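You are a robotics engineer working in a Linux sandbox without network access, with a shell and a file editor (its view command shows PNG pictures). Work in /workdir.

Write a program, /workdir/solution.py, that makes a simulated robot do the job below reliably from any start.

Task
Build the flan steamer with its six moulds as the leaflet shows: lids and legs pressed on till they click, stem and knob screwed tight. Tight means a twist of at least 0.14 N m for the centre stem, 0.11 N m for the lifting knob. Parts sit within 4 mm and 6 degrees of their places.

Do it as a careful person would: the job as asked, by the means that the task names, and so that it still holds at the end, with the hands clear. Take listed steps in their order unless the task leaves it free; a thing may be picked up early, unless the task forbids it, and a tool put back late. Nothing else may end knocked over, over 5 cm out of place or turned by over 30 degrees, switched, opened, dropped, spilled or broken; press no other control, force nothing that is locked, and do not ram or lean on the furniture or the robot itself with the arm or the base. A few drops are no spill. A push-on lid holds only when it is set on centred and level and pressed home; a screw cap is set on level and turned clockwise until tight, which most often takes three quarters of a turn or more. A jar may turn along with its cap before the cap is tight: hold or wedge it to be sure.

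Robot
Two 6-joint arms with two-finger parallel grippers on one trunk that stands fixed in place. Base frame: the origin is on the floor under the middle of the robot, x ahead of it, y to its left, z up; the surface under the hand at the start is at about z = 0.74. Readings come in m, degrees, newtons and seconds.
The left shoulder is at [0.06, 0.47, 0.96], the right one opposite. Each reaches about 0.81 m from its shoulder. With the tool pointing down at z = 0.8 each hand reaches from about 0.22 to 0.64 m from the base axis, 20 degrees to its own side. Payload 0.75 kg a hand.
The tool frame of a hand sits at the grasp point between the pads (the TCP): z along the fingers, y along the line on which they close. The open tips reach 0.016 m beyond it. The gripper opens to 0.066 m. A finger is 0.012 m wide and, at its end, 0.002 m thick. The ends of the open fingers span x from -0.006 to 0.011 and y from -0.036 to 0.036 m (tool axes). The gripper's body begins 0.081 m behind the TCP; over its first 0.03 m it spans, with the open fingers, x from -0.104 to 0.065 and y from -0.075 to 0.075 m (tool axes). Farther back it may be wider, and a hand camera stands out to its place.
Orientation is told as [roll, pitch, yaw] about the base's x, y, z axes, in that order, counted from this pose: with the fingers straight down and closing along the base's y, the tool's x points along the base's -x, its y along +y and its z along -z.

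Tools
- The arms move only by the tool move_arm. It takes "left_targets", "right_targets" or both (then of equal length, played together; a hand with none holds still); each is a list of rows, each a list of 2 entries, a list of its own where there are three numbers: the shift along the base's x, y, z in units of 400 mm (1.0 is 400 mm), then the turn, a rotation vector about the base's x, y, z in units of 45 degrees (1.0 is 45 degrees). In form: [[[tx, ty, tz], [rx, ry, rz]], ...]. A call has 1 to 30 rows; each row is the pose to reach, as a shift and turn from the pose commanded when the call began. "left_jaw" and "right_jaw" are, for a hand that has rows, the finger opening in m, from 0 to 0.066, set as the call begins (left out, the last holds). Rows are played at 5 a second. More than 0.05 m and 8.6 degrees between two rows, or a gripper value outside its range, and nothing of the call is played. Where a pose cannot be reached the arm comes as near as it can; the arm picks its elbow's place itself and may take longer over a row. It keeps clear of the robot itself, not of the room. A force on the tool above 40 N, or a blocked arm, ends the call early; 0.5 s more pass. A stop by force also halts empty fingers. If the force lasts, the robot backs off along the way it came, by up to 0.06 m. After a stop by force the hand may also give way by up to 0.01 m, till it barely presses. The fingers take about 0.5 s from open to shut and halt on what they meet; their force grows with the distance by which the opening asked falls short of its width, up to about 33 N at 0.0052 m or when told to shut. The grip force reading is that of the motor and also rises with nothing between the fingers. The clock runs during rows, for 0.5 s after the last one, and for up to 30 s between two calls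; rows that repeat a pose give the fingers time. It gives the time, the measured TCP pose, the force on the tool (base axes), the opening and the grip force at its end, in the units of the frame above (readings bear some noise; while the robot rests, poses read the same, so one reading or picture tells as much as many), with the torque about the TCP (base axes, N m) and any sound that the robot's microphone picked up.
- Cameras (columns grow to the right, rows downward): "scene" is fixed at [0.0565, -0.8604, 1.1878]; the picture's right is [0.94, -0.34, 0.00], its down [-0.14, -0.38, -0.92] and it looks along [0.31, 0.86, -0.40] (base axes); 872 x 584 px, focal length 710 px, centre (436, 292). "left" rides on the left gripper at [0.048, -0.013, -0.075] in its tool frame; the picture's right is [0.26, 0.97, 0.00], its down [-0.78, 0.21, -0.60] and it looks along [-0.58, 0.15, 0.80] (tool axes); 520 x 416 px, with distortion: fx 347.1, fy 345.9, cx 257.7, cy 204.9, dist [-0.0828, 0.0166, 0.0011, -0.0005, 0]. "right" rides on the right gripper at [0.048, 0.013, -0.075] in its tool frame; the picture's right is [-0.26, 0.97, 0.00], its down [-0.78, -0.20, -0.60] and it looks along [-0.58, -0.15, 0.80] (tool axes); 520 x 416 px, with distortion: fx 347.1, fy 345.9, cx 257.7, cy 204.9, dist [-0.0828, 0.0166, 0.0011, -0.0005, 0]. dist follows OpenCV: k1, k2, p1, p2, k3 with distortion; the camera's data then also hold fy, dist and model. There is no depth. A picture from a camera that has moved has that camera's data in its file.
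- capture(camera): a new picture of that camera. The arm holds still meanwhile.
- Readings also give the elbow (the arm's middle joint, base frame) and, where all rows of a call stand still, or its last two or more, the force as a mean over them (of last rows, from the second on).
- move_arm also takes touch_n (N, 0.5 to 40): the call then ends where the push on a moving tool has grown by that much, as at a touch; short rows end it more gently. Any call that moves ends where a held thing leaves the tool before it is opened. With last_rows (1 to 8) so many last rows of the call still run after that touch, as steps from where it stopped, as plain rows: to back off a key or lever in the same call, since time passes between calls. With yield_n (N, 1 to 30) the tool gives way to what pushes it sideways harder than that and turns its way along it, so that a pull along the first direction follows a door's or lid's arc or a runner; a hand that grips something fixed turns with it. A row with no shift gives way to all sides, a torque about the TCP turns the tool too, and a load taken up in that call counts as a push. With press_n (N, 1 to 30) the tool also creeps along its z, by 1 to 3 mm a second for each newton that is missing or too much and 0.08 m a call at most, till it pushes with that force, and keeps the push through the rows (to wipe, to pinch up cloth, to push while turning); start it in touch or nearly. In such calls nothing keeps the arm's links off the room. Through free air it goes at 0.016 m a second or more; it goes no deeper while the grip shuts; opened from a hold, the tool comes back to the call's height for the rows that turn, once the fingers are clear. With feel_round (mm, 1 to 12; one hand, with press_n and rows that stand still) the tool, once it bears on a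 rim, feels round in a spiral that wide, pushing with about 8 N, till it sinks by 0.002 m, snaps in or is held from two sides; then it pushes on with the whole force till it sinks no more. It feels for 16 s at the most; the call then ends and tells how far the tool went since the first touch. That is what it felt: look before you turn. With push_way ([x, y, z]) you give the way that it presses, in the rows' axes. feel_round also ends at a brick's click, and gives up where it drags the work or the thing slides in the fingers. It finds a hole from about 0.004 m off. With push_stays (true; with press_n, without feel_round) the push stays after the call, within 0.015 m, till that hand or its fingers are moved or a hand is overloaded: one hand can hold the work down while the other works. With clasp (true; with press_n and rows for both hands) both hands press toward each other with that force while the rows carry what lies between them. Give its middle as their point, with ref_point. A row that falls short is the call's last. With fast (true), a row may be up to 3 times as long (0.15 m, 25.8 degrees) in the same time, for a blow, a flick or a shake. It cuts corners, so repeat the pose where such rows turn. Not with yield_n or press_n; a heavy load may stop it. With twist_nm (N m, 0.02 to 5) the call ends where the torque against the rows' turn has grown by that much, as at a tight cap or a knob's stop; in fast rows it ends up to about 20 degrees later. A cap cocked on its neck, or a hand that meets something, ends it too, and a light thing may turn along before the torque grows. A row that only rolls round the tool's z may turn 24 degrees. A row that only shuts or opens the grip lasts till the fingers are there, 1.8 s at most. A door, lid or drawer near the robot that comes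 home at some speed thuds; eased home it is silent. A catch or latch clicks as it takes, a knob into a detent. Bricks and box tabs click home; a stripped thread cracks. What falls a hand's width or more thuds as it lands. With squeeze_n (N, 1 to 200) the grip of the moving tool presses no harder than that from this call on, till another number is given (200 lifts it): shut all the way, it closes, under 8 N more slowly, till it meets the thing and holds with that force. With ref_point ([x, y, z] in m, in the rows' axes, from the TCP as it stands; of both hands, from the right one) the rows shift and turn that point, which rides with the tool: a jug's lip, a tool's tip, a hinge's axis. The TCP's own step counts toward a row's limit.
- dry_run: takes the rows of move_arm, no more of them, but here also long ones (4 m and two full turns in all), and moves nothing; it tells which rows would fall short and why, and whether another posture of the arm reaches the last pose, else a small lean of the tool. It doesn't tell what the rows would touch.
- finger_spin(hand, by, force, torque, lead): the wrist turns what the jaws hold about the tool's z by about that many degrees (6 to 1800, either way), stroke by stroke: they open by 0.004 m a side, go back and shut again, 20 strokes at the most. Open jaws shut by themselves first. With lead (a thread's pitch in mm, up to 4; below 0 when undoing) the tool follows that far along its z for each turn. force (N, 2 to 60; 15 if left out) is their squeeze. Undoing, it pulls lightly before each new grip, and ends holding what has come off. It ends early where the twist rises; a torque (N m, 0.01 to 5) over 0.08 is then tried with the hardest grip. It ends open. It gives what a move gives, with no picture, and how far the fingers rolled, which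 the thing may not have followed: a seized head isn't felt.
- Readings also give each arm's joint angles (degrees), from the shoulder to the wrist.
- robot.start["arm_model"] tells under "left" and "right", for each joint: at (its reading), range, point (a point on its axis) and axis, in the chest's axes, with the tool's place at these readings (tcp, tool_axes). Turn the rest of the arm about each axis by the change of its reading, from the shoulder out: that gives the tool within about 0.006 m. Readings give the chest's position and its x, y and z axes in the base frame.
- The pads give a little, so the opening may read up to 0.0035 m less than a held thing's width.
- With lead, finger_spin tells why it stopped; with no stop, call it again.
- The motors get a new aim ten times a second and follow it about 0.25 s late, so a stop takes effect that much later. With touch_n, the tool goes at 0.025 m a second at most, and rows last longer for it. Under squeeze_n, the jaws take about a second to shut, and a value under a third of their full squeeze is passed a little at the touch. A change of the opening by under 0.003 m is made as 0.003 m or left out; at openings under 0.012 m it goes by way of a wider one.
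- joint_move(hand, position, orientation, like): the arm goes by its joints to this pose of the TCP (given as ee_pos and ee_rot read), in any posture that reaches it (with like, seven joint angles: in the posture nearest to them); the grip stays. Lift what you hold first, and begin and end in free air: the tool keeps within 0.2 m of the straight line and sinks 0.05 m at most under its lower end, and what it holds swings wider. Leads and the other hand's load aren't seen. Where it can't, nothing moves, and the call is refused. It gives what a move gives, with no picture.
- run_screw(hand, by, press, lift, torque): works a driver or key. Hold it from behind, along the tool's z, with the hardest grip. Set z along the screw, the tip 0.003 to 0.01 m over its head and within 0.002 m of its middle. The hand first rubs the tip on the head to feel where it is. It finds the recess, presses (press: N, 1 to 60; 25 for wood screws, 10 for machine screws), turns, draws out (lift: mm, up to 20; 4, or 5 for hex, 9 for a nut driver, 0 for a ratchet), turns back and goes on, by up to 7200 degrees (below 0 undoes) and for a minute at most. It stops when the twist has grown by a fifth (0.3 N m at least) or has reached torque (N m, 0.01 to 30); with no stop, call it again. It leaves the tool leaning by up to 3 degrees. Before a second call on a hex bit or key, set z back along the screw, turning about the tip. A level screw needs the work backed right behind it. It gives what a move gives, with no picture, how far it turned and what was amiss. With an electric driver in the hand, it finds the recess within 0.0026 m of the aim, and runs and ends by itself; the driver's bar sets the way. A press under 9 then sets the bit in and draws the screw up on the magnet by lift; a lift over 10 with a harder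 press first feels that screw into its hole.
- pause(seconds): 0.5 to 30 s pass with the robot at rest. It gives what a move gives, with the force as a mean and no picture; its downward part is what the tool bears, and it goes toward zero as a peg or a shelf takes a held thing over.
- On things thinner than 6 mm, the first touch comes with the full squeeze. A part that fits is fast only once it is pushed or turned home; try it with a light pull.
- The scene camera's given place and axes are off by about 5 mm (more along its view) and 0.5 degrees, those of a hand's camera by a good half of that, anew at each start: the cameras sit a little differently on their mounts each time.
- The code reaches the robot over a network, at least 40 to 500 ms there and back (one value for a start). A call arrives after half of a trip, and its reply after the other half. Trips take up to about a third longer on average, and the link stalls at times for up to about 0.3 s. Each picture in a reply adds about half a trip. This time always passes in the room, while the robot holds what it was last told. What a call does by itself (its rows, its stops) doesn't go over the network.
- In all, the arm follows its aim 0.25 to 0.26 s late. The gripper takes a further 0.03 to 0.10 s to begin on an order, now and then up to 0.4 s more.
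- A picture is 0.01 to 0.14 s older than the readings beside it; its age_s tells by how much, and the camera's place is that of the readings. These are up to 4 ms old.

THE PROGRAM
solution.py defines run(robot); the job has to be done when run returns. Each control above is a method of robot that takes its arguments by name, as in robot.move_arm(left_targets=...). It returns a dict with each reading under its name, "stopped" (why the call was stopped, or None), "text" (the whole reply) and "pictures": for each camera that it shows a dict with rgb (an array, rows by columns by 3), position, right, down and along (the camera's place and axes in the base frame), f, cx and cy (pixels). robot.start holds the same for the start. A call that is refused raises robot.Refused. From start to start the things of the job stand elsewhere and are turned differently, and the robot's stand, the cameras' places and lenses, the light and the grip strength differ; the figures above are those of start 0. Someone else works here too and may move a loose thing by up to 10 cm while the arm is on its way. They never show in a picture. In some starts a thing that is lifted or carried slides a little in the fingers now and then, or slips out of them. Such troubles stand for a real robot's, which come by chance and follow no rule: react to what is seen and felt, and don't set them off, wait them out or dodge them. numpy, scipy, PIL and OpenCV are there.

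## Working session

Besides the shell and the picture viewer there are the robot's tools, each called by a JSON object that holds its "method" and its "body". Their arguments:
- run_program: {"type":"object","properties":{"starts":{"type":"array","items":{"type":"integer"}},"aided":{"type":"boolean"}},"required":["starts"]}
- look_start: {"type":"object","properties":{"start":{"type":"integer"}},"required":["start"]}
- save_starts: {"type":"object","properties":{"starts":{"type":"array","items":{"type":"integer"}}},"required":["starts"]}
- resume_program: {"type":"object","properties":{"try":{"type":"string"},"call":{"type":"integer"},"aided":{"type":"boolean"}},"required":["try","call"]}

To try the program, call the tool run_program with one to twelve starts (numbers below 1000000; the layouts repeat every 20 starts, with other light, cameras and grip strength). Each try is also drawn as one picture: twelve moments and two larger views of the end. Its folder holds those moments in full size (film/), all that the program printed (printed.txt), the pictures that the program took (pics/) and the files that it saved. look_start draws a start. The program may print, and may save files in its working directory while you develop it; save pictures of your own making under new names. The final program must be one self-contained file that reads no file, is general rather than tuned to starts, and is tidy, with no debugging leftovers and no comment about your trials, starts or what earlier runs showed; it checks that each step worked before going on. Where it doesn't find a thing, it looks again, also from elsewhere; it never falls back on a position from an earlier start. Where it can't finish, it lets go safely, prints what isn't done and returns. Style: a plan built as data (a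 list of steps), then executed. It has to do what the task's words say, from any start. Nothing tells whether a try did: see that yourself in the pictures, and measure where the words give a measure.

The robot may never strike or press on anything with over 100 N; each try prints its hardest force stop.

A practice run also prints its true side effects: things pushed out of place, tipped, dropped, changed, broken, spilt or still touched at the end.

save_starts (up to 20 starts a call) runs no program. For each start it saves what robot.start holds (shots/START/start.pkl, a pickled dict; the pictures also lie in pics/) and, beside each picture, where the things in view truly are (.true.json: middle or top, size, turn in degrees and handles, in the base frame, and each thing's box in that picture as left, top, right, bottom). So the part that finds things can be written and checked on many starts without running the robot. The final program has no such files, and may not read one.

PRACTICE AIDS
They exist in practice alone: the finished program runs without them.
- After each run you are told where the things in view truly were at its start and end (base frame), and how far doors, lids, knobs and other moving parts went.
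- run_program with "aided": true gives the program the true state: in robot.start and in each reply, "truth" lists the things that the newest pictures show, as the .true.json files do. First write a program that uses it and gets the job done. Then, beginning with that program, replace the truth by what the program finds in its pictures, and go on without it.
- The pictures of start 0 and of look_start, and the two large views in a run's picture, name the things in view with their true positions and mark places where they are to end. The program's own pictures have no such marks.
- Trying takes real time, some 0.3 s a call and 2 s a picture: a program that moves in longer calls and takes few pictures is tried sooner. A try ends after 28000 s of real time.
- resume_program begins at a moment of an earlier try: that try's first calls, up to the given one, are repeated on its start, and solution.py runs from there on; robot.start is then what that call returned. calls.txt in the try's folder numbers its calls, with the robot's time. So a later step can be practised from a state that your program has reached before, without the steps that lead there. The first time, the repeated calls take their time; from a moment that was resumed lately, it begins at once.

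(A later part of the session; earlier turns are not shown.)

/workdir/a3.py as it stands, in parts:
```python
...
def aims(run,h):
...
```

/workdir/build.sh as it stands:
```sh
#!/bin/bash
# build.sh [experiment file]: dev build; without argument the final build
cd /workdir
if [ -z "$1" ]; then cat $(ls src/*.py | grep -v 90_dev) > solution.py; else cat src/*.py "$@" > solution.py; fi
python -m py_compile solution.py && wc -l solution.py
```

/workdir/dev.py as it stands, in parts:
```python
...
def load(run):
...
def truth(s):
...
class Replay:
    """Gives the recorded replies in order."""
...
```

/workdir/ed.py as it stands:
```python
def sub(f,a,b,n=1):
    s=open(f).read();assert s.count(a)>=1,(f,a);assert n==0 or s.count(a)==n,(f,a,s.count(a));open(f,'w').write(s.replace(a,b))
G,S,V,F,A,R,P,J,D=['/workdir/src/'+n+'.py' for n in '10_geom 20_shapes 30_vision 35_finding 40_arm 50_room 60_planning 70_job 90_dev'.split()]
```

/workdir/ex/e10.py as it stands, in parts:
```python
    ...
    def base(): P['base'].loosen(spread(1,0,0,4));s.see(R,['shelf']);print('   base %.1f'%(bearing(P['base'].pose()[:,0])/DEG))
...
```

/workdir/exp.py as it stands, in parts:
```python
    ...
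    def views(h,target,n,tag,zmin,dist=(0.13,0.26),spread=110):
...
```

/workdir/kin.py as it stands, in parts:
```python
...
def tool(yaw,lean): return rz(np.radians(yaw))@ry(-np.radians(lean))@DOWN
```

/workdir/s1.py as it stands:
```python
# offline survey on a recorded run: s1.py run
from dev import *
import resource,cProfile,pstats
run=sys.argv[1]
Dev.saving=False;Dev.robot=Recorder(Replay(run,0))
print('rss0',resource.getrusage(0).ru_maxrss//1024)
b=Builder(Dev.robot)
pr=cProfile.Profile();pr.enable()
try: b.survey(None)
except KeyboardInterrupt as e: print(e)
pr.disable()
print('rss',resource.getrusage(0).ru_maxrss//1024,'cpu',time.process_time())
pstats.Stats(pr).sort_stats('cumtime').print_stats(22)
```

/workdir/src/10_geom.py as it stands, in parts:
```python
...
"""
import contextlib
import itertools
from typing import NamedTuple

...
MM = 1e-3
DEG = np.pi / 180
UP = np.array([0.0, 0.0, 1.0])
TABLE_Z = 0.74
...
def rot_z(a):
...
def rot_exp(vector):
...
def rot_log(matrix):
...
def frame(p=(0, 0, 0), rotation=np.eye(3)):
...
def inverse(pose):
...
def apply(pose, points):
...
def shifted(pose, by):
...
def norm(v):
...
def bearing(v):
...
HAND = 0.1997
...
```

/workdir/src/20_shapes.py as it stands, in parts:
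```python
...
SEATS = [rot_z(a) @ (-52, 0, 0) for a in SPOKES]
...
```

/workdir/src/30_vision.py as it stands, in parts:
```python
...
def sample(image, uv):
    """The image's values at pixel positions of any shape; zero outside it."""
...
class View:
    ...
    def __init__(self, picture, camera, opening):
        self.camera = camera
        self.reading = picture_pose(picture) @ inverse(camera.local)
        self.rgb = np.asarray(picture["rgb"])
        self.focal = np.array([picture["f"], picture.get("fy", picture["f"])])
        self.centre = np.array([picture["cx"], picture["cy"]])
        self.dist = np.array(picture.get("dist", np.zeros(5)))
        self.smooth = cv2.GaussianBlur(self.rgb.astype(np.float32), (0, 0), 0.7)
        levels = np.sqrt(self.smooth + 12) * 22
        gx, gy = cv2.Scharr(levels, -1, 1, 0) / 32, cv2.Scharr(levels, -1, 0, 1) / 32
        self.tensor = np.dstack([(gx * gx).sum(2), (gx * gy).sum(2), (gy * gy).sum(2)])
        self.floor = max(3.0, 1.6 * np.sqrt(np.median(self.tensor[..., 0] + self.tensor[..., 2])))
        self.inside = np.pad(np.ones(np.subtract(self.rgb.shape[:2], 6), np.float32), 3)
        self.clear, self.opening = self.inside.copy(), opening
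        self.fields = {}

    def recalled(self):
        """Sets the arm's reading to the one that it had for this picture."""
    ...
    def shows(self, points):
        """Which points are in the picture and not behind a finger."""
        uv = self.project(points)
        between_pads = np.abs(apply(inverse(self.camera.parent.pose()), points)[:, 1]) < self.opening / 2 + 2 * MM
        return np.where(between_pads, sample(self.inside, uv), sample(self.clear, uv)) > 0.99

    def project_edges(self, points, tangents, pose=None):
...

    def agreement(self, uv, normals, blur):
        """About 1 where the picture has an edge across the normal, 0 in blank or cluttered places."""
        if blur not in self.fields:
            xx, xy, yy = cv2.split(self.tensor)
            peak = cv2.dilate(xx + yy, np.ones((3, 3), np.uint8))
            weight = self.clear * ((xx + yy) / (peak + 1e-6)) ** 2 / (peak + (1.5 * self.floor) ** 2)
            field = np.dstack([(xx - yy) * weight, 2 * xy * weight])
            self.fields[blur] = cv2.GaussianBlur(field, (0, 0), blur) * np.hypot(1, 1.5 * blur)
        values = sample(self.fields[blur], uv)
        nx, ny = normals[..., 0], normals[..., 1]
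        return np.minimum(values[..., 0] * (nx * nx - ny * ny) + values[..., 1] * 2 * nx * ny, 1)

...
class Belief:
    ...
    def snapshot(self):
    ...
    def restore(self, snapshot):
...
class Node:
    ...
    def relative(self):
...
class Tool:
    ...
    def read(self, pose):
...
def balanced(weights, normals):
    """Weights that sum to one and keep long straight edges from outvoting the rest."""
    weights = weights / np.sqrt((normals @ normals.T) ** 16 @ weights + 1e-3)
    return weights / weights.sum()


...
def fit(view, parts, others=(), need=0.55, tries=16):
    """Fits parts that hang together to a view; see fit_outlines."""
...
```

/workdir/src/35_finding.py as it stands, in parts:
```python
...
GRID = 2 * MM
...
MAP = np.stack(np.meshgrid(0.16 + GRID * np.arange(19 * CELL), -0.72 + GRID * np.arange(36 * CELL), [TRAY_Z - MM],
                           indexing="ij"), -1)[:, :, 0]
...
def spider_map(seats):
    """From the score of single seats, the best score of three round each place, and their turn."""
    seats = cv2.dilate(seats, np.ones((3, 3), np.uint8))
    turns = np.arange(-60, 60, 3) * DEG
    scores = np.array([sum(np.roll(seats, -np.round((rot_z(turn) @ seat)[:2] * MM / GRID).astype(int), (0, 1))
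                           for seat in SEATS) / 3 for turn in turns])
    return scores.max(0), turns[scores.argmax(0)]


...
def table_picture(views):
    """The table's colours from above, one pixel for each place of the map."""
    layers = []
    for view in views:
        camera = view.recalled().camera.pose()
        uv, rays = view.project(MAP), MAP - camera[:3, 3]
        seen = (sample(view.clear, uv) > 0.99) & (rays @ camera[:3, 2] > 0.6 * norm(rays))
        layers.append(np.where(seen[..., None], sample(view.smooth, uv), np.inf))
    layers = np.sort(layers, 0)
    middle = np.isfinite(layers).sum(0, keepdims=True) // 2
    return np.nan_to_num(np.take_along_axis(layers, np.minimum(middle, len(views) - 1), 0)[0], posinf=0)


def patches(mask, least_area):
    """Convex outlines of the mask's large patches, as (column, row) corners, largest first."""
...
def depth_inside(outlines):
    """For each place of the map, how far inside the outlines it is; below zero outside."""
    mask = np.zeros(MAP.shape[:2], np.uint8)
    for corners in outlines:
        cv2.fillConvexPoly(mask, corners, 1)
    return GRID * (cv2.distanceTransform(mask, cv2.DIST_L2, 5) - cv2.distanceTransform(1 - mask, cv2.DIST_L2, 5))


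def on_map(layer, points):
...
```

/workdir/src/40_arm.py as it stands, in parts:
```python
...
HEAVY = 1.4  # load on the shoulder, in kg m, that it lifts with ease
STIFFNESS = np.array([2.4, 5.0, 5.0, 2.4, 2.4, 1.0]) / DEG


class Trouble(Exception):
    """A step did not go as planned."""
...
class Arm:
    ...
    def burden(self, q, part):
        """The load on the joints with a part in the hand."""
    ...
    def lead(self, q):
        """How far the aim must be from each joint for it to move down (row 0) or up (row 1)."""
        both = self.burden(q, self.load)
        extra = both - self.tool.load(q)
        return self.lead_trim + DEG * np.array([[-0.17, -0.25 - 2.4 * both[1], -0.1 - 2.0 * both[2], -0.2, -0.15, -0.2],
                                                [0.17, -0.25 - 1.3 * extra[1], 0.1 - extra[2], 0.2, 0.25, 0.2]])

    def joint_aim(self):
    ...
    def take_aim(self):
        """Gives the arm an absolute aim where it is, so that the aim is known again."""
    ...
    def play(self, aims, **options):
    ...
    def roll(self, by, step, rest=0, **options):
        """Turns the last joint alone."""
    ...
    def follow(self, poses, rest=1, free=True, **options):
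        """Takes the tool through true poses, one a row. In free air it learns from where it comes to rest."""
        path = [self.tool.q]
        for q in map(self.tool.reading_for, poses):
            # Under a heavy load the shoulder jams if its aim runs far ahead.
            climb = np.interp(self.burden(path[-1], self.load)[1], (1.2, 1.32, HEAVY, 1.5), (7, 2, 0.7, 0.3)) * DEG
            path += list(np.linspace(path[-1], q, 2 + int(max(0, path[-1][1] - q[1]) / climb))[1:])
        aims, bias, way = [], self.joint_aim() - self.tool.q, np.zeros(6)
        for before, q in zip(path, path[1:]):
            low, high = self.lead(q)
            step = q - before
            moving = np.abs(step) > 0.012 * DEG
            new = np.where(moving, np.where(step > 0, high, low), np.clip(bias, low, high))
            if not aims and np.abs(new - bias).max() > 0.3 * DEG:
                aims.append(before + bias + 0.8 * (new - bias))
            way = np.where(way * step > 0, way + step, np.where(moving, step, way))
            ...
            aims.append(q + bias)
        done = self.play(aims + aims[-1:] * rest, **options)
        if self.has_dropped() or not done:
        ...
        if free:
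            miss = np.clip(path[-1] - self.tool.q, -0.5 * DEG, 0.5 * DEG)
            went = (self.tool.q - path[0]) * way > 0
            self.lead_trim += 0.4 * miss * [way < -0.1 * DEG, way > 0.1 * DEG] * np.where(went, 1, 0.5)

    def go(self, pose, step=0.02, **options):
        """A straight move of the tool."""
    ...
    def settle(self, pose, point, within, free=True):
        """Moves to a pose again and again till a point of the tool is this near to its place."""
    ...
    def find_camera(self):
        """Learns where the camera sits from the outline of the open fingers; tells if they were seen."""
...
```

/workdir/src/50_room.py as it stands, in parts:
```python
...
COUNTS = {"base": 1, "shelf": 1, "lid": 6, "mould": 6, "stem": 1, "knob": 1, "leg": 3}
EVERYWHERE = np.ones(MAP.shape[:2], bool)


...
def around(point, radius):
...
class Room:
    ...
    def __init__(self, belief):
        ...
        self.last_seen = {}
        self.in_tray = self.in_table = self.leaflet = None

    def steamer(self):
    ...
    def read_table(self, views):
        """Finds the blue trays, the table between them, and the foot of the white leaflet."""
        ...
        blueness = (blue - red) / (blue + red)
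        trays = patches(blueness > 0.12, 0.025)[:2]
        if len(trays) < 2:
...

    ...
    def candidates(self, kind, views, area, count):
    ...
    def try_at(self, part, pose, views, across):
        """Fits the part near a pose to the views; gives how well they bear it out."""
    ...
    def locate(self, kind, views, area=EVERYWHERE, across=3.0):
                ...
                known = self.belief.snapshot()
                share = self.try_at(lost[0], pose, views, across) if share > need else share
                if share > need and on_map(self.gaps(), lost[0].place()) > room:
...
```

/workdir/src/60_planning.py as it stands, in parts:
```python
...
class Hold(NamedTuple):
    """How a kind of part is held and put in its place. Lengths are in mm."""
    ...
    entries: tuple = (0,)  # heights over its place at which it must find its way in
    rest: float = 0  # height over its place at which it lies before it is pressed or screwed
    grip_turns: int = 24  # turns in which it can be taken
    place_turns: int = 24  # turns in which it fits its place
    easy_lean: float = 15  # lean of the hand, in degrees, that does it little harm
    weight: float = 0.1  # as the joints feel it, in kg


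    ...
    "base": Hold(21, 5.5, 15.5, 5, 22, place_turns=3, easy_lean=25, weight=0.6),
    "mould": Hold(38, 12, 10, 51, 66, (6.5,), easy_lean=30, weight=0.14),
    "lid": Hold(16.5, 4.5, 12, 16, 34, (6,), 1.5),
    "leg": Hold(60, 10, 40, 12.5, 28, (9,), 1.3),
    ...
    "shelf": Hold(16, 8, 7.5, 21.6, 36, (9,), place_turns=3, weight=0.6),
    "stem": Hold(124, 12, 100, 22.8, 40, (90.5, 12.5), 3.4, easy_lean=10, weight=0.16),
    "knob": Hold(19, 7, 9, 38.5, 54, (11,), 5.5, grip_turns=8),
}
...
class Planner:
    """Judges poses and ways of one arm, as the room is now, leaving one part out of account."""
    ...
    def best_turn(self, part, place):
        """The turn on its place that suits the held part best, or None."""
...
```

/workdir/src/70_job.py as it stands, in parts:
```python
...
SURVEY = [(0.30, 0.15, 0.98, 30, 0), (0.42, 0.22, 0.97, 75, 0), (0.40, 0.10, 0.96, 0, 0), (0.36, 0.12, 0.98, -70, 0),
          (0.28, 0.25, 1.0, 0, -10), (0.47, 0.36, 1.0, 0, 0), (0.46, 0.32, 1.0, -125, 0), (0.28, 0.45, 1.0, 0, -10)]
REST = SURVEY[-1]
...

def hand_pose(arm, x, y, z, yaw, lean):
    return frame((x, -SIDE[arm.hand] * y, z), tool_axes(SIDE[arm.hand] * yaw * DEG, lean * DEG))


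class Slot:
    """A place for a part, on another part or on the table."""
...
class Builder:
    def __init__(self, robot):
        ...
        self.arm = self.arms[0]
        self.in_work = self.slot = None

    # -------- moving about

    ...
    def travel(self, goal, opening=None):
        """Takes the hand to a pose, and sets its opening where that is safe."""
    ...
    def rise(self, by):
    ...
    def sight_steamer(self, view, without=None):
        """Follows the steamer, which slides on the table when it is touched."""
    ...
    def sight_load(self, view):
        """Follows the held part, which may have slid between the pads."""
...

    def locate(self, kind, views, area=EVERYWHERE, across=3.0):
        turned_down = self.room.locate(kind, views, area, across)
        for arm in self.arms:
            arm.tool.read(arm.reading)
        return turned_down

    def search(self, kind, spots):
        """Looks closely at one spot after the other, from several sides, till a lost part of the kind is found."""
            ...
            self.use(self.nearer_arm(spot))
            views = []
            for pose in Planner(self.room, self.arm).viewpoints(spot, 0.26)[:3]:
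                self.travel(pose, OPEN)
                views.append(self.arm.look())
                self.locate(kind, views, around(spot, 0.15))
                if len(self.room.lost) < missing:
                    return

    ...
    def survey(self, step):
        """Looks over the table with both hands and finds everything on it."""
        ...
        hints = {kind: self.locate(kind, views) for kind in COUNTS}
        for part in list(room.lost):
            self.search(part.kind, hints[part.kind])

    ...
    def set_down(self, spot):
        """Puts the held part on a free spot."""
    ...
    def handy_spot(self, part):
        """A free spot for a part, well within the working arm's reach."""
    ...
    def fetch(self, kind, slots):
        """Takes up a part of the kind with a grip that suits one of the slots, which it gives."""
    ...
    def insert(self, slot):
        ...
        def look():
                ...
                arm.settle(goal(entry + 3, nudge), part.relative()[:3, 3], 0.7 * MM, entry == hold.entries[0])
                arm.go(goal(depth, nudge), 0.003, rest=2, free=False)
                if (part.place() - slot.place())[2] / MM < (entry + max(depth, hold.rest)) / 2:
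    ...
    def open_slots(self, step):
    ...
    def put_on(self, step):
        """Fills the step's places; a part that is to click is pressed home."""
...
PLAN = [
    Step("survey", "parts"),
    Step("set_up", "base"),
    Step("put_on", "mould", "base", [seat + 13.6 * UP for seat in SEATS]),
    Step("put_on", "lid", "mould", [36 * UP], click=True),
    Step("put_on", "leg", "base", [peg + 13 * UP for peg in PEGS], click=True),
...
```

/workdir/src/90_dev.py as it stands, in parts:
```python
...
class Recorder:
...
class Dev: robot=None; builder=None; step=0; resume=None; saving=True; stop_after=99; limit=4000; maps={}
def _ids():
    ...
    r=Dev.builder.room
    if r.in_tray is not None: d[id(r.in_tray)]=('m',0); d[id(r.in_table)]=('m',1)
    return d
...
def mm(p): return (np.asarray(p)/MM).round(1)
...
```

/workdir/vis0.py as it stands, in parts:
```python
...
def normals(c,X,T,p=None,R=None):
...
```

```bash
cd /workdir
cp -r src old/src4_before; python - <<'E'
from ed import *
sub(A,"""        both = self.burden(q, self.load)
        extra = both - self.tool.load(q)
        return self.lead_trim + DEG * np.array([[-0.17, -0.25 - 2.4 * both[1], -0.1 - 2.0 * both[2], -0.2, -0.15, -0.2],
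                                                [0.17, -0.25 - 1.3 * extra[1], 0.1 - extra[2], 0.2, 0.25, 0.2]])
""","""        return self.lead_trim + LEAD + LEAD_PER_LOAD * self.burden(q, self.load)
""")
sub(A,"""STIFFNESS = np.array([2.4, 5.0, 5.0, 2.4, 2.4, 1.0]) / DEG
""","""STIFFNESS = np.array([2.4, 5.0, 5.0, 2.4, 2.4, 1.0]) / DEG
LEAD = DEG * np.array([[-0.13, -0.45, -0.35, -0.12, -0.22, -0.18], [0.13, 0.42, 0.2, 0.12, 0.2, 0.18]])
LEAD_PER_LOAD = DEG * np.array([[0, -2.28, -0.88, 0, 0, 0], [0, -0.77, -0.33, 0, 0, 0]])
""")
sub(A,"""            miss = np.clip(path[-1] - self.tool.q, -0.5 * DEG, 0.5 * DEG)
            went = (self.tool.q - path[0]) * way > 0
            self.lead_trim += 0.4 * miss * [way < -0.1 * DEG, way > 0.1 * DEG] * np.where(went, 1, 0.5)
""","""            miss = np.clip(path[-1] - self.tool.q, -0.25 * DEG, 0.25 * DEG)
            self.lead_trim = 0.75 * self.lead_trim + 0.35 * miss * [way < 0, way > 0]
""")
sub(A,"""            moving = np.abs(step) > 0.012 * DEG
            new = np.where(moving, np.where(step > 0, high, low), np.clip(bias, low, high))
""","""            moving = np.abs(step) > 0.025 * DEG
            new = np.where(moving, np.where(step > 0, high, low), np.clip(bias, low + 0.1 * DEG, high - 0.1 * DEG))
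""")
sub(P,"weight: float = 0.1  #","weight: float = 0.06  #")
sub(P,"easy_lean=30, weight=0.14","easy_lean=30, weight=0.12")
sub(P,"easy_lean=10, weight=0.16","easy_lean=10, weight=0.13")
sub(P,'"lid": Hold(16.5, 4.5, 12, 16, 34, (6,), 1.5),','"lid": Hold(16.5, 4.5, 12, 16, 34, (6,), 1.5, weight=0.02),')
# memory and time
sub(V,"""    weights = weights / np.sqrt((normals @ normals.T) ** 16 @ weights + 1e-3)
""","""    alike = normals @ normals.T
    for _ in range(4):
        alike *= alike
    weights = weights / np.sqrt(alike @ weights + 1e-3)
""")
sub(V,"""        self.smooth = cv2.GaussianBlur(self.rgb.astype(np.float32), (0, 0), 0.7)
        levels = np.sqrt(self.smooth + 12) * 22
""","""        levels = np.sqrt(cv2.GaussianBlur(self.rgb.astype(np.float32), (0, 0), 0.7) + 12) * 22
""")
sub(V,"""        self.inside = np.pad(np.ones(np.subtract(self.rgb.shape[:2], 6), np.float32), 3)
        self.clear, self.opening = self.inside.copy(), opening
        self.fields = {}
""","""        self.clear = np.pad(np.ones(np.subtract(self.rgb.shape[:2], 6), np.float32), 3)
        self.opening = opening
""")
sub(V,"""        return np.where(between_pads, sample(self.inside, uv), sample(self.clear, uv)) > 0.99
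""","""        inside = ((uv > 3) & (uv < np.subtract(self.rgb.shape[1::-1], 4))).all(1)
        return np.where(between_pads, inside, sample(self.clear, uv) > 0.99)
""")
sub(V,"""    def agreement(self, uv, normals, blur):
        \"\"\"About 1 where the picture has an edge across the normal, 0 in blank or cluttered places.\"\"\"
        if blur not in self.fields:
            xx, xy, yy = cv2.split(self.tensor)
            peak = cv2.dilate(xx + yy, np.ones((3, 3), np.uint8))
            weight = self.clear * ((xx + yy) / (peak + 1e-6)) ** 2 / (peak + (1.5 * self.floor) ** 2)
            field = np.dstack([(xx - yy) * weight, 2 * xy * weight])
            self.fields[blur] = cv2.GaussianBlur(field, (0, 0), blur) * np.hypot(1, 1.5 * blur)
        values = sample(self.fields[blur], uv)
""","""    @functools.lru_cache(maxsize=6)
    def edge_field(self, blur):
        xx, xy, yy = cv2.split(self.tensor)
        peak = cv2.dilate(xx + yy, np.ones((3, 3), np.uint8))
        weight = self.clear * ((xx + yy) / (peak + 1e-6)) ** 2 / (peak + (1.5 * self.floor) ** 2)
        field = np.dstack([(xx - yy) * weight, 2 * xy * weight]) * np.hypot(1, 1.5 * blur)
        return cv2.GaussianBlur(field.astype(np.float32), (0, 0), blur)

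    def agreement(self, uv, normals, blur):
        \"\"\"About 1 where the picture has an edge across the normal, 0 in blank or cluttered places.\"\"\"
        values = sample(self.edge_field(blur), uv)
""")
sub(G,"import contextlib\n","import contextlib\nimport functools\n")
sub(F,"""        layers.append(np.where(seen[..., None], sample(view.smooth, uv), np.inf))
    layers = np.sort(layers, 0)
    middle = np.isfinite(layers).sum(0, keepdims=True) // 2
    return np.nan_to_num(np.take_along_axis(layers, np.minimum(middle, len(views) - 1), 0)[0], posinf=0)
""","""        layers.append(np.where(seen[..., None], sample(cv2.blur(view.rgb, (3, 3)), uv), np.int16(256)))
    layers = np.sort(layers, 0)
    middle = (layers < 256).sum(0, keepdims=True) // 2
    return np.take_along_axis(layers, middle, 0)[0] % 256.0
""")
sub(F,"""    mask = np.zeros(MAP.shape[:2], np.uint8)
    for corners in outlines:
        cv2.fillConvexPoly(mask, corners, 1)
""","""    mask = np.zeros(MAP.shape[:2], np.uint8)
    for corners in outlines:
        cv2.fillConvexPoly(mask, corners.round().astype(np.int32), 1)
""")
sub(R,"trays = patches(blueness > 0.12, 0.025)[:2]","trays = [cv2.boxPoints(cv2.minAreaRect(corners)) for corners in patches(blueness > 0.12, 0.025)[:2]]")
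E
python s1.py runs/027_start0 2>&1 | cut -c1-150 | grep -v "^$" | head -28
```

```text
rss0 104
    base [419 -40]
    shelf [ 451 -261]
    lid [ 286 -405] [ 284 -221] [ 285 -313] [270 244] [269 153] [294 336]
    mould [371 245] [639 351] [470 245] [470 155] [371 155] [338 426]
    stem [ 388 -424]
    knob [ 364 -361]
    leg [ 437 -379] [ 507 -379] [ 473 -423]
    lost [] leaflet [627. -15.] 2 0.21
rss 325 cpu 61.648489284
         23865215 function calls (23729197 primitive calls) in 57.149 seconds
   Ordered by: cumulative time
   List reduced from 432 to 22 due to restriction <22>
   ncalls  tottime  percall  cumtime  percall filename:lineno(function)
     17/1    0.000    0.000   57.149   57.149 /workdir/src/90_dev.py:55(g)
        1    0.002    0.002   57.147   57.147 /workdir/src/70_job.py:137(survey)
       23    0.000    0.000   51.915    2.257 /workdir/src/70_job.py:110(locate)
       23    0.002    0.000   51.903    2.257 /workdir/src/50_room.py:105(locate)
        7    0.002    0.000   46.046    6.578 /workdir/src/50_room.py:88(candidates)
        7    0.027    0.004   45.360    6.480 /workdir/src/35_finding.py:39(score_map)
       97    3.067    0.032   45.262    0.467 /workdir/src/35_finding.py:12(evidence)
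    24989    4.002    0.000   14.129    0.001 /workdir/src/30_vision.py:73(agreement)
    50870    0.377    0.000   13.881    0.000 /workdir/src/30_vision.py:3(sample)
    23704    3.223    0.000   13.868    0.001 /workdir/src/20_shapes.py:31(edges)
    50870   11.371    0.000   11.371    0.000 {remap}
      323    0.015    0.000    8.713    0.027 /workdir/src/30_vision.py:325(fit_outlines)
      321    0.001    0.000    8.130    0.025 /workdir/src/30_vision.py:316(fit)
       20    0.002    0.000    5.711    0.286 /workdir/src/50_room.py:98(try_at)
```

```bash
cd /workdir; p(){ echo "-- $1"; awk -v a=$2 -v b=$3 '$1>=a && $1<=b' runs/027_start$1/log.txt | grep -v "sight base [0-9]* s2" | cut -c1-90; }; p 4 255 268; p 14 44 58; p 2 132 142;  p 16 524 533; r=runs/027_start; python mont.py tmp/a.png 3 0.9 ${r}4/v0261.jpg ${r}14/v0055.jpg ${r}16/v0053.jpg ${r}2/v0138.jpg ${r}16/v0529.jpg ${r}14/v0304.jpg
```

```text
-- 4
 255  434s    sight leg 1 s0.7 0.86 [ 556.8 -372.4  743.9]
 257  436s   settled [-0.5 -0.7 -0.8] q [11 41 76  2 62 12]
 258  438s   closed 12.6
 259  439s  insert [328.1  40.  752.3] yaw -0 lean 0
 261  445s    sight leg 1 s0.1 0.13 [ 2.5  0.1 66.4]
 261  445s    sight leg 1 s3.0 0.21 [ 2.5  0.1 66.4]
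 263  448s    sight leg 1 s0.1 0.65 [ 2.2  0.5 66.5]
 268  455s   settled [-0.3  0.1  0.8] q [62 56 43  1 80 -9]
-- 14
  48  111s   settled [ 0.4 -0.3 -0.6] q [47 63 42 -2 68 -7]
  49  112s   closed 4.9
  53  127s  set_down [306. -16. 740.]
  55  131s    sight base 1 s0.1 0.19 [ 5.6  0.  32.9]
  55  131s    sight base 1 s3.0 0.33 [ 5.6  0.  32.9]
-- 2
 133  267s   settled [ 0.  -0.1  0.6] q [-14  21 126   6  32  62]
 134  268s   closed 15.7
 135  270s  insert [309.1 -38.2 788.5] yaw -75 lean 0
 138  277s    sight lid 1 s0.1 0.51 [ 4.5 -0.1 28.9]
 138  277s    sight lid 1 s3.0 0.80 [ 4.4  0.1 26.9]
 140  281s    sight lid 1 s0.1 0.82 [ 4.4  0.2 26.9]
-- 16
 525  908s    sight lid 1 s0.7 0.84 [374.8 197.7 744. ]
 525  908s   settled [-0.2 -0.5  1.4] q [-40  29 108  -4  39   5]
 526  910s   closed 15.9
 527  911s  insert [312.8 -40.4 859.9] yaw -45 lean 4
 529  916s    sight lid 1 s0.1 0.44 [ 4.3 -0.  30.6]
 529  916s    sight lid 1 s3.0 0.70 [ 3.4 -0.1 26.7]
 531  921s    sight lid 1 s0.1 0.67 [ 3.4 -0.1 26.7]
 531  921s   settled [ 0.5 -0.1  1.1] q [-62  50  41  -4  87  -2]
 532  924s   in [ 0.3 -0.5  0.4] tilt 0.3 push 7.9
 533  925s    bear 6 push 12.8 z 886.8
```

View /workdir/tmp/a.png

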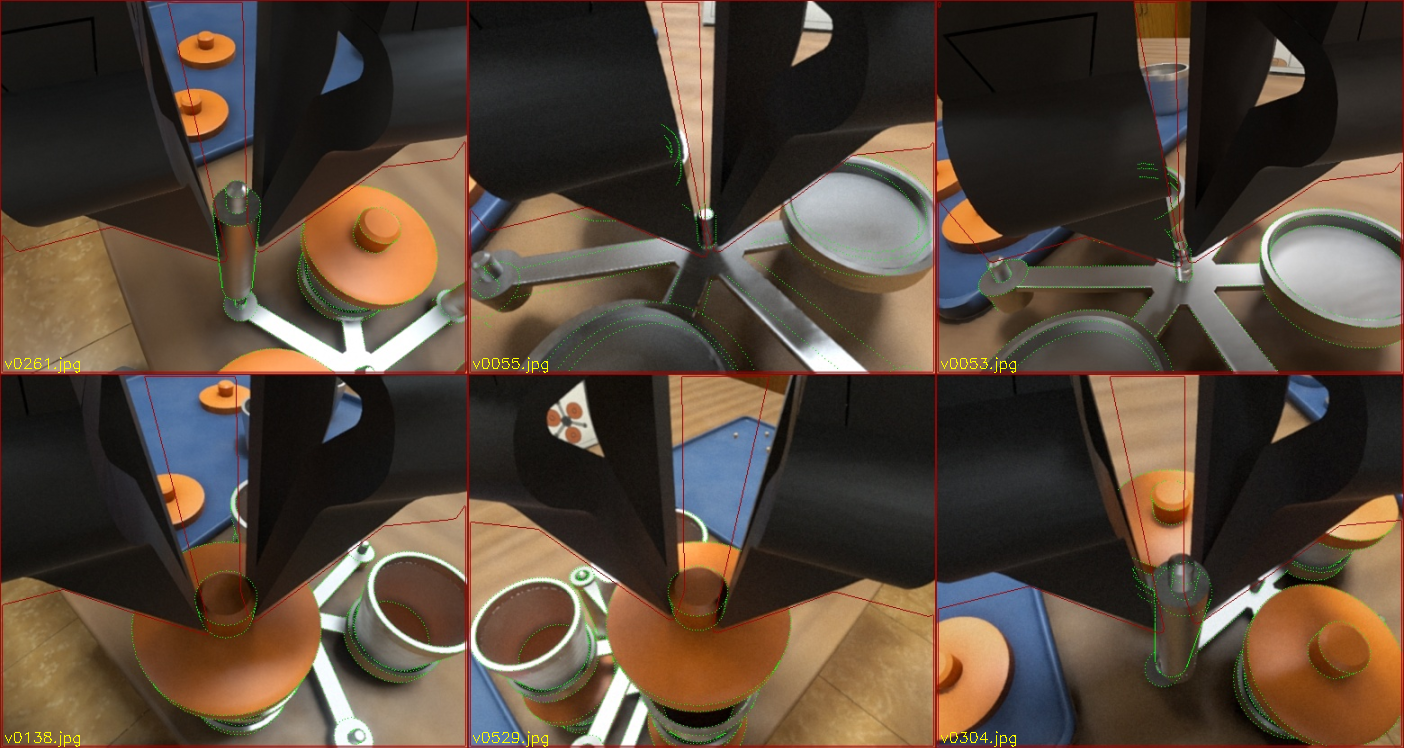

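```bash
cd /workdir; python show.py runs/027_start4 595 637 | grep -E "right 6|right 5|right 7" | cut -c1-140; for s in 0 2 3 4 6 12 14 16 17; do awk '/===== tighten knob/{f=1} f&&/sight knob/{printf "%s ",$NF}' runs/027_start$s/log.txt;  awk '/===== tighten stem/{f=1} /===== put_on mould/{f=0} f&&/sight stem/{printf "%s ",$NF}' runs/027_start$s/log.txt; echo; done; awk '/===== tighten stem/{f=1} /===== put_on mould/{f=0} f' runs/027_start4/log.txt | tail -16 | cut -c1-90
```

```text
596 move_arm right 7 {} t996.1 [357.4 -21.7 937.7] [ 1.8 -0.6 50. ] F [ 3.4  5.3 16.8] M [-0.3, 0.28, -0.05] w38.5 q [56 39 54  2 86  6]
604 move_arm right 6 {} t1005.9 [357.7 -20.6 938.8] [ 1.8 -0.4 49.9] F [ 0.6  2.4 15.1] M [-0.45, 0.33, -0.01] w38.5 q [56 40 53  2 87  6]
612 move_arm right 6 {} t1015.7 [356.8 -21.4 938.4] [ 1.7 -0.7 49.9] F [ 7.4 10.2  3.9] M [-0.18, 0.13, 0.0] w38.5 q [56 39 54  2 86  6]
616 move_arm right 7 {} t1020.9 [359.4 -18.3 939.4] [ 1.7 -0.9 49.9] F [ 4.5  6.6 16.7] M [-0.35, 0.23, -0.01] w38.5 q [56 40 52  2 87  6]
625 move_arm right 7 {} t1031.9 [359.7 -21.4 939.1] [ 1.6 -0.8 49.5] F [ 5.6  5.1 18.6] M [-0.33, 0.2, 0.06] w38.5 q [56 39 54  2 86  6]
628 move_arm right 7 {} t1035.9 [356.8 -21.4 937.4] [ 1.5 -0.3 50.2] F [ 4.8  3.9 16.3] M [-0.4, 0.22, -0.03] w38.5 q [56 40 54  2 86  6]
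629 move_arm right 6 {} t1037.7 [355.7 -22.7 966. ] [ 1.5 -0.2 50.4] F [ -7.6 -11.9  -4.5] M [0.13, -0.08, 0.02] w38.5 q [56 39 49  2 92  6]
630 move_arm right 7 {} t1039.7 [358.4 -20.3 963.7] [ 1.8 -0.6 50.2] F [-2.9 -4.6 -0.4] M [-0.16, 0.04, -0.01] w38.5 q [56 40 49  2 91  6]
632 move_arm right 5 {} t1042.4 [354.9 -26.  942.6] [ 1.7 -0.4 49.8] F [ 2.2  4.6 -2.5] M [0.14, -0.04, -0.02] w38.5 q [56 38 55  2 86  6]
637 move_arm right 6 {} t1048.6 [355.2 -25.  934.3] [ 1.8 -0.4 49.7] F [ 1.3  4.1 14.8] M [-0.56, -0.24, -0.03] w38.5 q [56 38 56  2 85  6]
153.6] 152.5] 151.7] 150.9] ] 149.1] 148.3] ] 18.6] 16.8] 15.6] 15.2] 
153.5] 152.5] 151.8] ] ] 149.1] 148.3] 18.4] 17.7] 16.1] 15.1] 14.6] 
153.6] 152.5] 151.8] ] 150.2] 149.3] 148.5] 18.2] 17.3] 15.8] 15.2] ] 
] ] 152.3] 151.5] 150.8] 149.9] ] 18.4] 17.7] 16.3] 15.5] 15.3] 
153.4] 152.5] 151.8] ] 150.1] 149.3] 148.4] ] 17.8] 16.2] 15.5] 15.1] 
153.3] 152.3] 151.6] 150.8] 149.9] ] 148.2] 18.8] ] 16.4] 15.3] ] 
153.4] 152.4] 151.6] 150.9] 149.8] 149.1] 148.2] 18.9] ] ] 15.1] 14.6] 
153.7] 152.5] 151.6] 150.8] ] 149.1] 148.2] 17.8] 16.5] 15.7] 15.4] ] 
154.4] 153.1] 152.2] 151.4] 150.6] 149.7] 148.9] 19.1] ] 16.6] 15.3] 14.8] 
 407  686s   closed 22.7
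 408  687s    bear 9 push 15.3 z 881.5
 409  693s    roll 315 q6 160 twist 0.03 push 18 z 879.8
 412  696s    sight base 11 s2.0 0.76 [358.3 -28.8 738.6]
 412  696s    sight stem 1 s0.4 0.62 [ 0.2  0.5 15.3]
 413  701s    roll -314 q6 -154 twist -0.02 push 0 z 880.1
 414  702s   settled [-0.6  0.2  0.3] q [  56   41   62    2   77 -154]
 415  704s   closed 22.3
 416  705s    bear 9 push 17.2 z 882.6
  #417 move_arm STOP stopped in row 21 (right hand): the torque grew by the amount asked; 
 418  710s    roll 314 q6 55 twist 0.02 push 1 z 881.8
 419  712s    bear 9 push 18.8 z 881.5
 420  713s    roll 3 q6 57 twist 0.28 push 14 z 881.5
 421  714s    roll 3 q6 60 twist 0.29 push 17 z 881.5
 422  715s    roll 3 q6 63 twist 0.31 push 17 z 881.5
 423  716s    roll 3 q6 65 twist 0.43 push 17 z 881.3
```

```bash
cd /workdir; python - <<'E'
from ed import *
sub(F,"""    turns = np.arange(-60, 60, 3) * DEG
    scores = np.array([sum(np.roll(seats, -np.round((rot_z(turn) @ seat)[:2] * MM / GRID).astype(int), (0, 1))
                           for seat in SEATS) / 3 for turn in turns])
    return scores.max(0), turns[scores.argmax(0)]
""","""    best, turns = np.zeros((2, *seats.shape))
    for turn in np.arange(-60, 60, 3) * DEG:
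        scores = sum(np.roll(seats, -np.round((rot_z(turn) @ seat)[:2] * MM / GRID).astype(int), (0, 1)) for seat in SEATS) / 3
        best, turns = np.maximum(scores, best), np.where(scores > best, turn, turns)
    return best, turns
""")
sub(R,"""        self.in_tray = self.in_table = self.leaflet = None
""","""        self.in_tray = self.in_table = -np.ones(MAP.shape[:2], np.float32)
        self.leaflet = frame((0.6, 0, TABLE_Z)), 0.3
""")
sub(R,"""EVERYWHERE = np.ones(MAP.shape[:2], bool)
""","")
sub(R,"""    def locate(self, kind, views, area=EVERYWHERE, across=3.0):
""","""    def calibrate(self, views):
        \"\"\"Finds the base between the trays in the view that shows it best, and learns from the other
        views of it how far the arms are from their readings.\"\"\"
        between = (self.in_tray < -0.02) & (self.in_table > -0.04)
        known, trials = self.belief.snapshot(), []
        for view in views:
            for pose in self.candidates("base", [view], between, 2):
                share = self.try_at(self.base, pose, [view], 20)
                trials.append((share * (on_map(self.in_tray, self.base.place()) < 0), pose, view))
                self.belief.restore(known)
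        for _, pose, first in sorted(trials, key=lambda trial: -trial[0])[:4]:
            self.try_at(self.base, pose, [first], 20)
            matched = [first]
            for view in views * 2:
                if view not in matched and (fit(view.recalled(), [self.base], need=0.6, tries=60) or 0) >= 0.6:
                    matched.append(view)
            if all(sum(view.camera is other.camera for view in matched) >= 2 for other in views):
                self.parts.append(self.lost.pop(0))
                return
            self.belief.restore(known)
        raise Trouble("the base was not found")

    def locate(self, kind, views, area):
""")
sub(R,"self.try_at(lost[0], pose, views, across) if share","self.try_at(lost[0], pose, views, 3) if share")
sub(J,"""    def locate(self, kind, views, area=EVERYWHERE, across=3.0):
        turned_down = self.room.locate(kind, views, area, across)
        for arm in self.arms:
            arm.tool.read(arm.reading)
        return turned_down
""","""    @contextlib.contextmanager
    def looking_back(self):
        \"\"\"Work on earlier views sets the arms' readings back; this restores the present ones.\"\"\"
        try:
            yield self.room
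        finally:
            for arm in self.arms:
                arm.tool.read(arm.reading)
""")
sub(J,"""                self.locate(kind, views, around(spot, 0.15))
""","""                with self.looking_back() as room:
                    room.locate(kind, views, around(spot, 0.15))
""")
s=open(J).read()
a=s.index("        views = []\n        for arm in self.arms:\n            arm.take_aim()");b=s.index("        for part in list(room.lost):\n            self.search(part.kind, hints")
s=s[:a]+'''        views, higher = [], 0.012 * self.failures * UP
        for arm in self.arms:
            arm.take_aim()
            for yaw in (0, 30, -30):
                arm.go(hand_pose(arm, *REST[:3], yaw, 0), 0.04, rest=2)
                if arm.find_camera():
                    break
        for arm in self.arms:
            for place in SURVEY:
                arm.go(shifted(hand_pose(arm, *place), higher), 0.04, rest=2)
                views.append(arm.look())
        with self.looking_back() as room:
            if room.base in room.lost:
                room.read_table(views)
                room.calibrate(views)
            room.read_table(views)
            hints = {kind: room.locate(kind, views, room.in_table > -0.2) for kind in COUNTS}
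'''+s[b:]
open(J,'w').write(s)
sub(J,"""        self.in_work = self.slot = None
""","""        self.in_work = self.slot = None
        self.failures = 0
""")
sub(D,"    if r.in_tray is not None: d[id(r.in_tray)]","    if True: d[id(r.in_tray)]")
E
sed -i 's/hand_pose(arm, \*REST\[:3\], yaw, 0)/hand_pose(arm, *REST[:3], yaw, REST[4])/' src/70_job.py
cat > s3.py <<'E'
# offline survey on recorded runs, compared with truth
from dev import *
for run in sys.argv[1:]:
    Dev.saving=False;Dev.robot=Recorder(Replay(run,0));b=Builder(Dev.robot);t0=time.process_time();sh=[]
    with contextlib.redirect_stdout(None):
        try: b.survey(None)
        except (KeyboardInterrupt,Trouble) as e: print(e,file=sys.stderr)
    T=truth(int(run.split('start')[1]))
    e=[min(norm((t[1]-p.place())[:2]) for t in T if t[0]==p.kind)/MM if any(t[0]==p.kind for t in T) else -1 for p in b.room.parts]
    print(run,'cpu %.0f'%(time.process_time()-t0),'found',len(e),'lost',[p.kind for p in b.room.lost],np.round(e).astype(int),flush=True)
E
(python s3.py runs/027_start{8,0,2,3,4,6} > tmp/o1 2>&1 &  python s3.py runs/027_start{12,14,16,17,18} runs/023_start1 > tmp/o2 2>&1; wait; cat tmp/o1 tmp/o2)
```

```text
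Still running in the background as job /tmp/bash_jobs.1000/a8eaee223753 (pid 5129).
```

```bash
cd /workdir; cat tmp/o1 tmp/o2 | cut -c1-170
```

```text
runs/027_start8 cpu 139 found 19 lost [] [ 4  5  6  5  1  2  1  6  1  2  2  2  1  0  7 38  6  6  7]
runs/027_start0 cpu 128 found 19 lost [] [3 2 1 2 2 4 3 4 4 5 5 5 4 4 1 4 2 2 2]
runs/027_start2 cpu 148 found 19 lost [] [  6   7   6   3   3   6   5   7   5   5   5   4   3   8   6 196   7   8   7]
runs/027_start3 cpu 139 found 19 lost [] [10 10 10  8  8 10  8 12 11 10 11 12 11 12 10 10  9  9  9]
runs/027_start4 cpu 136 found 19 lost [] [  5   5   5   4   5   5   5   8   6   5   6   5   9   6   5 200   6   6   6]
runs/027_start6 cpu 144 found 19 lost [] [  4   5   2   1   6   2   5   7   2   4   4   3   6   7   7 185   7   7   7]
runs/027_start12 cpu 139 found 19 lost [] [  5   3   3   5   5   5   4   4   5   6   5   5   5   6   3 140   4   4   3]
runs/027_start14 cpu 135 found 19 lost [] [2 1 4 1 3 3 1 1 4 2 3 5 3 5 1 4 0 0 1]
runs/027_start16 cpu 144 found 19 lost [] [  4   4   2   2   3   3   4   3   3   2   3   3   3   2   5 148   4   4   4]
runs/027_start17 cpu 130 found 19 lost [] [  2   2   2   2   2   2   2   2   2   2   2   1   2   2   2 124   2   2   2]
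runs/027_start18 cpu 131 found 19 lost [] [  9  10   8   6   7  11   9  13  12  11  11  15  13  17  11 127  10  12  11]
runs/023_start1 cpu 133 found 19 lost [] [  1   1   2   3   2   1   1   1   2   2   3   3   2   3   2 137   1   1   1]
```

```bash
cd /workdir; python - <<'E'
from ed import *
sub(R,"""                self.belief.restore(known)
        for _, pose, first in""","""                self.belief.restore(known)
            if any(share > 0.8 for share, _, _ in trials):
                break
        for _, pose, first in""")
s=open(A).read()
a=s.index("        aims, bias, way = [], self.joint_aim()");b=s.index("        done = self.play(aims")
s=s[:a]+'''        aims, at, bias, way = [], self.tool.q, self.joint_aim() - self.tool.q, np.zeros(6)
        for q in path[1:]:
            low, high = self.lead(q)
            moving = np.abs(q - at) > 0.025 * DEG
            way = np.where(moving, np.sign(q - at), way)
            lead = np.select([way > 0, way < 0], [high, low], np.clip(bias, 0.75 * low + 0.25 * high, 0.25 * low + 0.75 * high))
            if not aims and np.abs(lead - bias).max() > 0.3 * DEG:
                aims.append(at + bias + 0.8 * (lead - bias))
            at = np.where(moving, q, at)
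            aims.append(at + lead)
'''+s[b:]
open(A,'w').write(s)
sub(P,"""    rest: float = 0  # height""","""    rest: float = 0  # height""")
sub(P,"""    grip_turns: int = 24""","""    stir: float = 1  # radius of the circles in which it feels for its way in
    grip_turns: int = 24""")
sub(P,'66, (6.5,), easy_lean=30','66, (6.5,), stir=0, easy_lean=30')
sub(P,'(6,), 1.5, weight','(6,), 1.5, stir=2, weight')
sub(P,'(11,), 5.5, grip_turns','(11,), 6, stir=2, grip_turns')
sub(J,"""def hand_pose(arm""",'''def stirring(pose, top, bottom, radius):
    """Poses that lower the fingertips from top to bottom over a pose while the wrist swings them in circles."""
    steps = np.arange(26) if radius else np.array([0, 3, 22, 25])
    heights = np.interp(steps, (0, 3, 22, 25), (top + 1.5, top - 1.5, top - 3, bottom)) * MM
    swings = np.interp(steps, (0, 2, 6, 10, 18, 22), (0, 0.5, 0.5, 1, 1, 0)) * radius * MM / HAND
    wrist = frame(apply(pose, (0, 0, -HAND)))
    return [wrist @ frame(height * UP, rot_exp(swing * rot_z(step * 45 * DEG)[:, 0])) @ inverse(wrist) @ pose
            for step, height, swing in zip(steps, heights, swings)]


def hand_pose(arm''')
sub(J,"arm.go(goal(depth, nudge), 0.003, rest=2, free=False)","arm.follow(stirring(goal(0, nudge), entry, depth, hold.stir), rest=2, free=False)")
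E
cat > ex/e20.py <<'E'
def trial(b,step):
    import sys
    out=open('res.txt','w')
    slots=b.open_slots(step)
    n=0
    for off in [(0,0),(1.5,0),(-1.5,0),(0,1.5),(0,-1.5),(2.8,0),(-2.8,0)]:
      for stir in (0,2):
        if not b.arm.load: b.in_work=None; b.slot=b.fetch('lid',slots); b.travel(shifted(b.slot.pose()@Planner(b.room,b.arm,b.arm.load).best_turn(b.arm.load,b.slot.pose()),.028*UP)@inverse(b.arm.load.relative())); first=True
        arm,part=b.arm,b.arm.load
        if first: slot=Slot(b.slot.carrier,b.slot.local@Planner(b.room,arm,part).best_turn(part,b.slot.pose())); r0=part.relative(); first=False
        def goal(height, nudge=np.zeros(3)):
            pose = shifted(slot.pose(), height * MM * UP) @ inverse(part.relative())
            return shifted(pose, rot_z(bearing(pose[:3, 0])) @ nudge)
        def look():
            view=arm.look();b.sight_load(view);b.sight_steamer(view)
        nudge=MM*np.array([*off,0])
        arm.go(goal(28),.008,free=False);look();arm.go(goal(10),.008,free=False);look()
        arm.settle(goal(9,nudge),part.relative()[:3,3],.7*MM);R=rot_z(bearing(arm.pose()[:3,0]))
        s0=mm((part.place()-slot.place())@R);r1=part.relative();p0=slot.place()
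        arm.follow(stirring(goal(0,nudge),6,0,stir),rest=2,free=False)
        s1=mm((part.place()-slot.place())@R);F=arm.push
        look();s2=mm((part.place()-slot.place())@R)
        print(arm.hand[0],off,'stir',stir,'from',s0,'to',s1,'seen',s2,'tilt',(rot_log(part.relative()[:3,:3]@r1[:3,:3].T)/DEG)[:2],'push %.0f'%F,'moved',mm((slot.place()-p0)@R)[:2],file=out,flush=True)
        b.rise(.012)
        if norm(rot_log(part.relative()[:3,:3]@r0[:3,:3].T))>2.5*DEG:
            b.set_down(b.handy_spot(part))
def one_mould(b,step):
    b.put_on(step._replace(places=step.places[:2]))
Builder.trial=trial;Builder.one_mould=one_mould
PLAN[2:]=[PLAN[2]._replace(action='one_mould'),PLAN[3]._replace(action='trial')]
E
./build.sh ex/e20.py
```

```text
1854 solution.py
```

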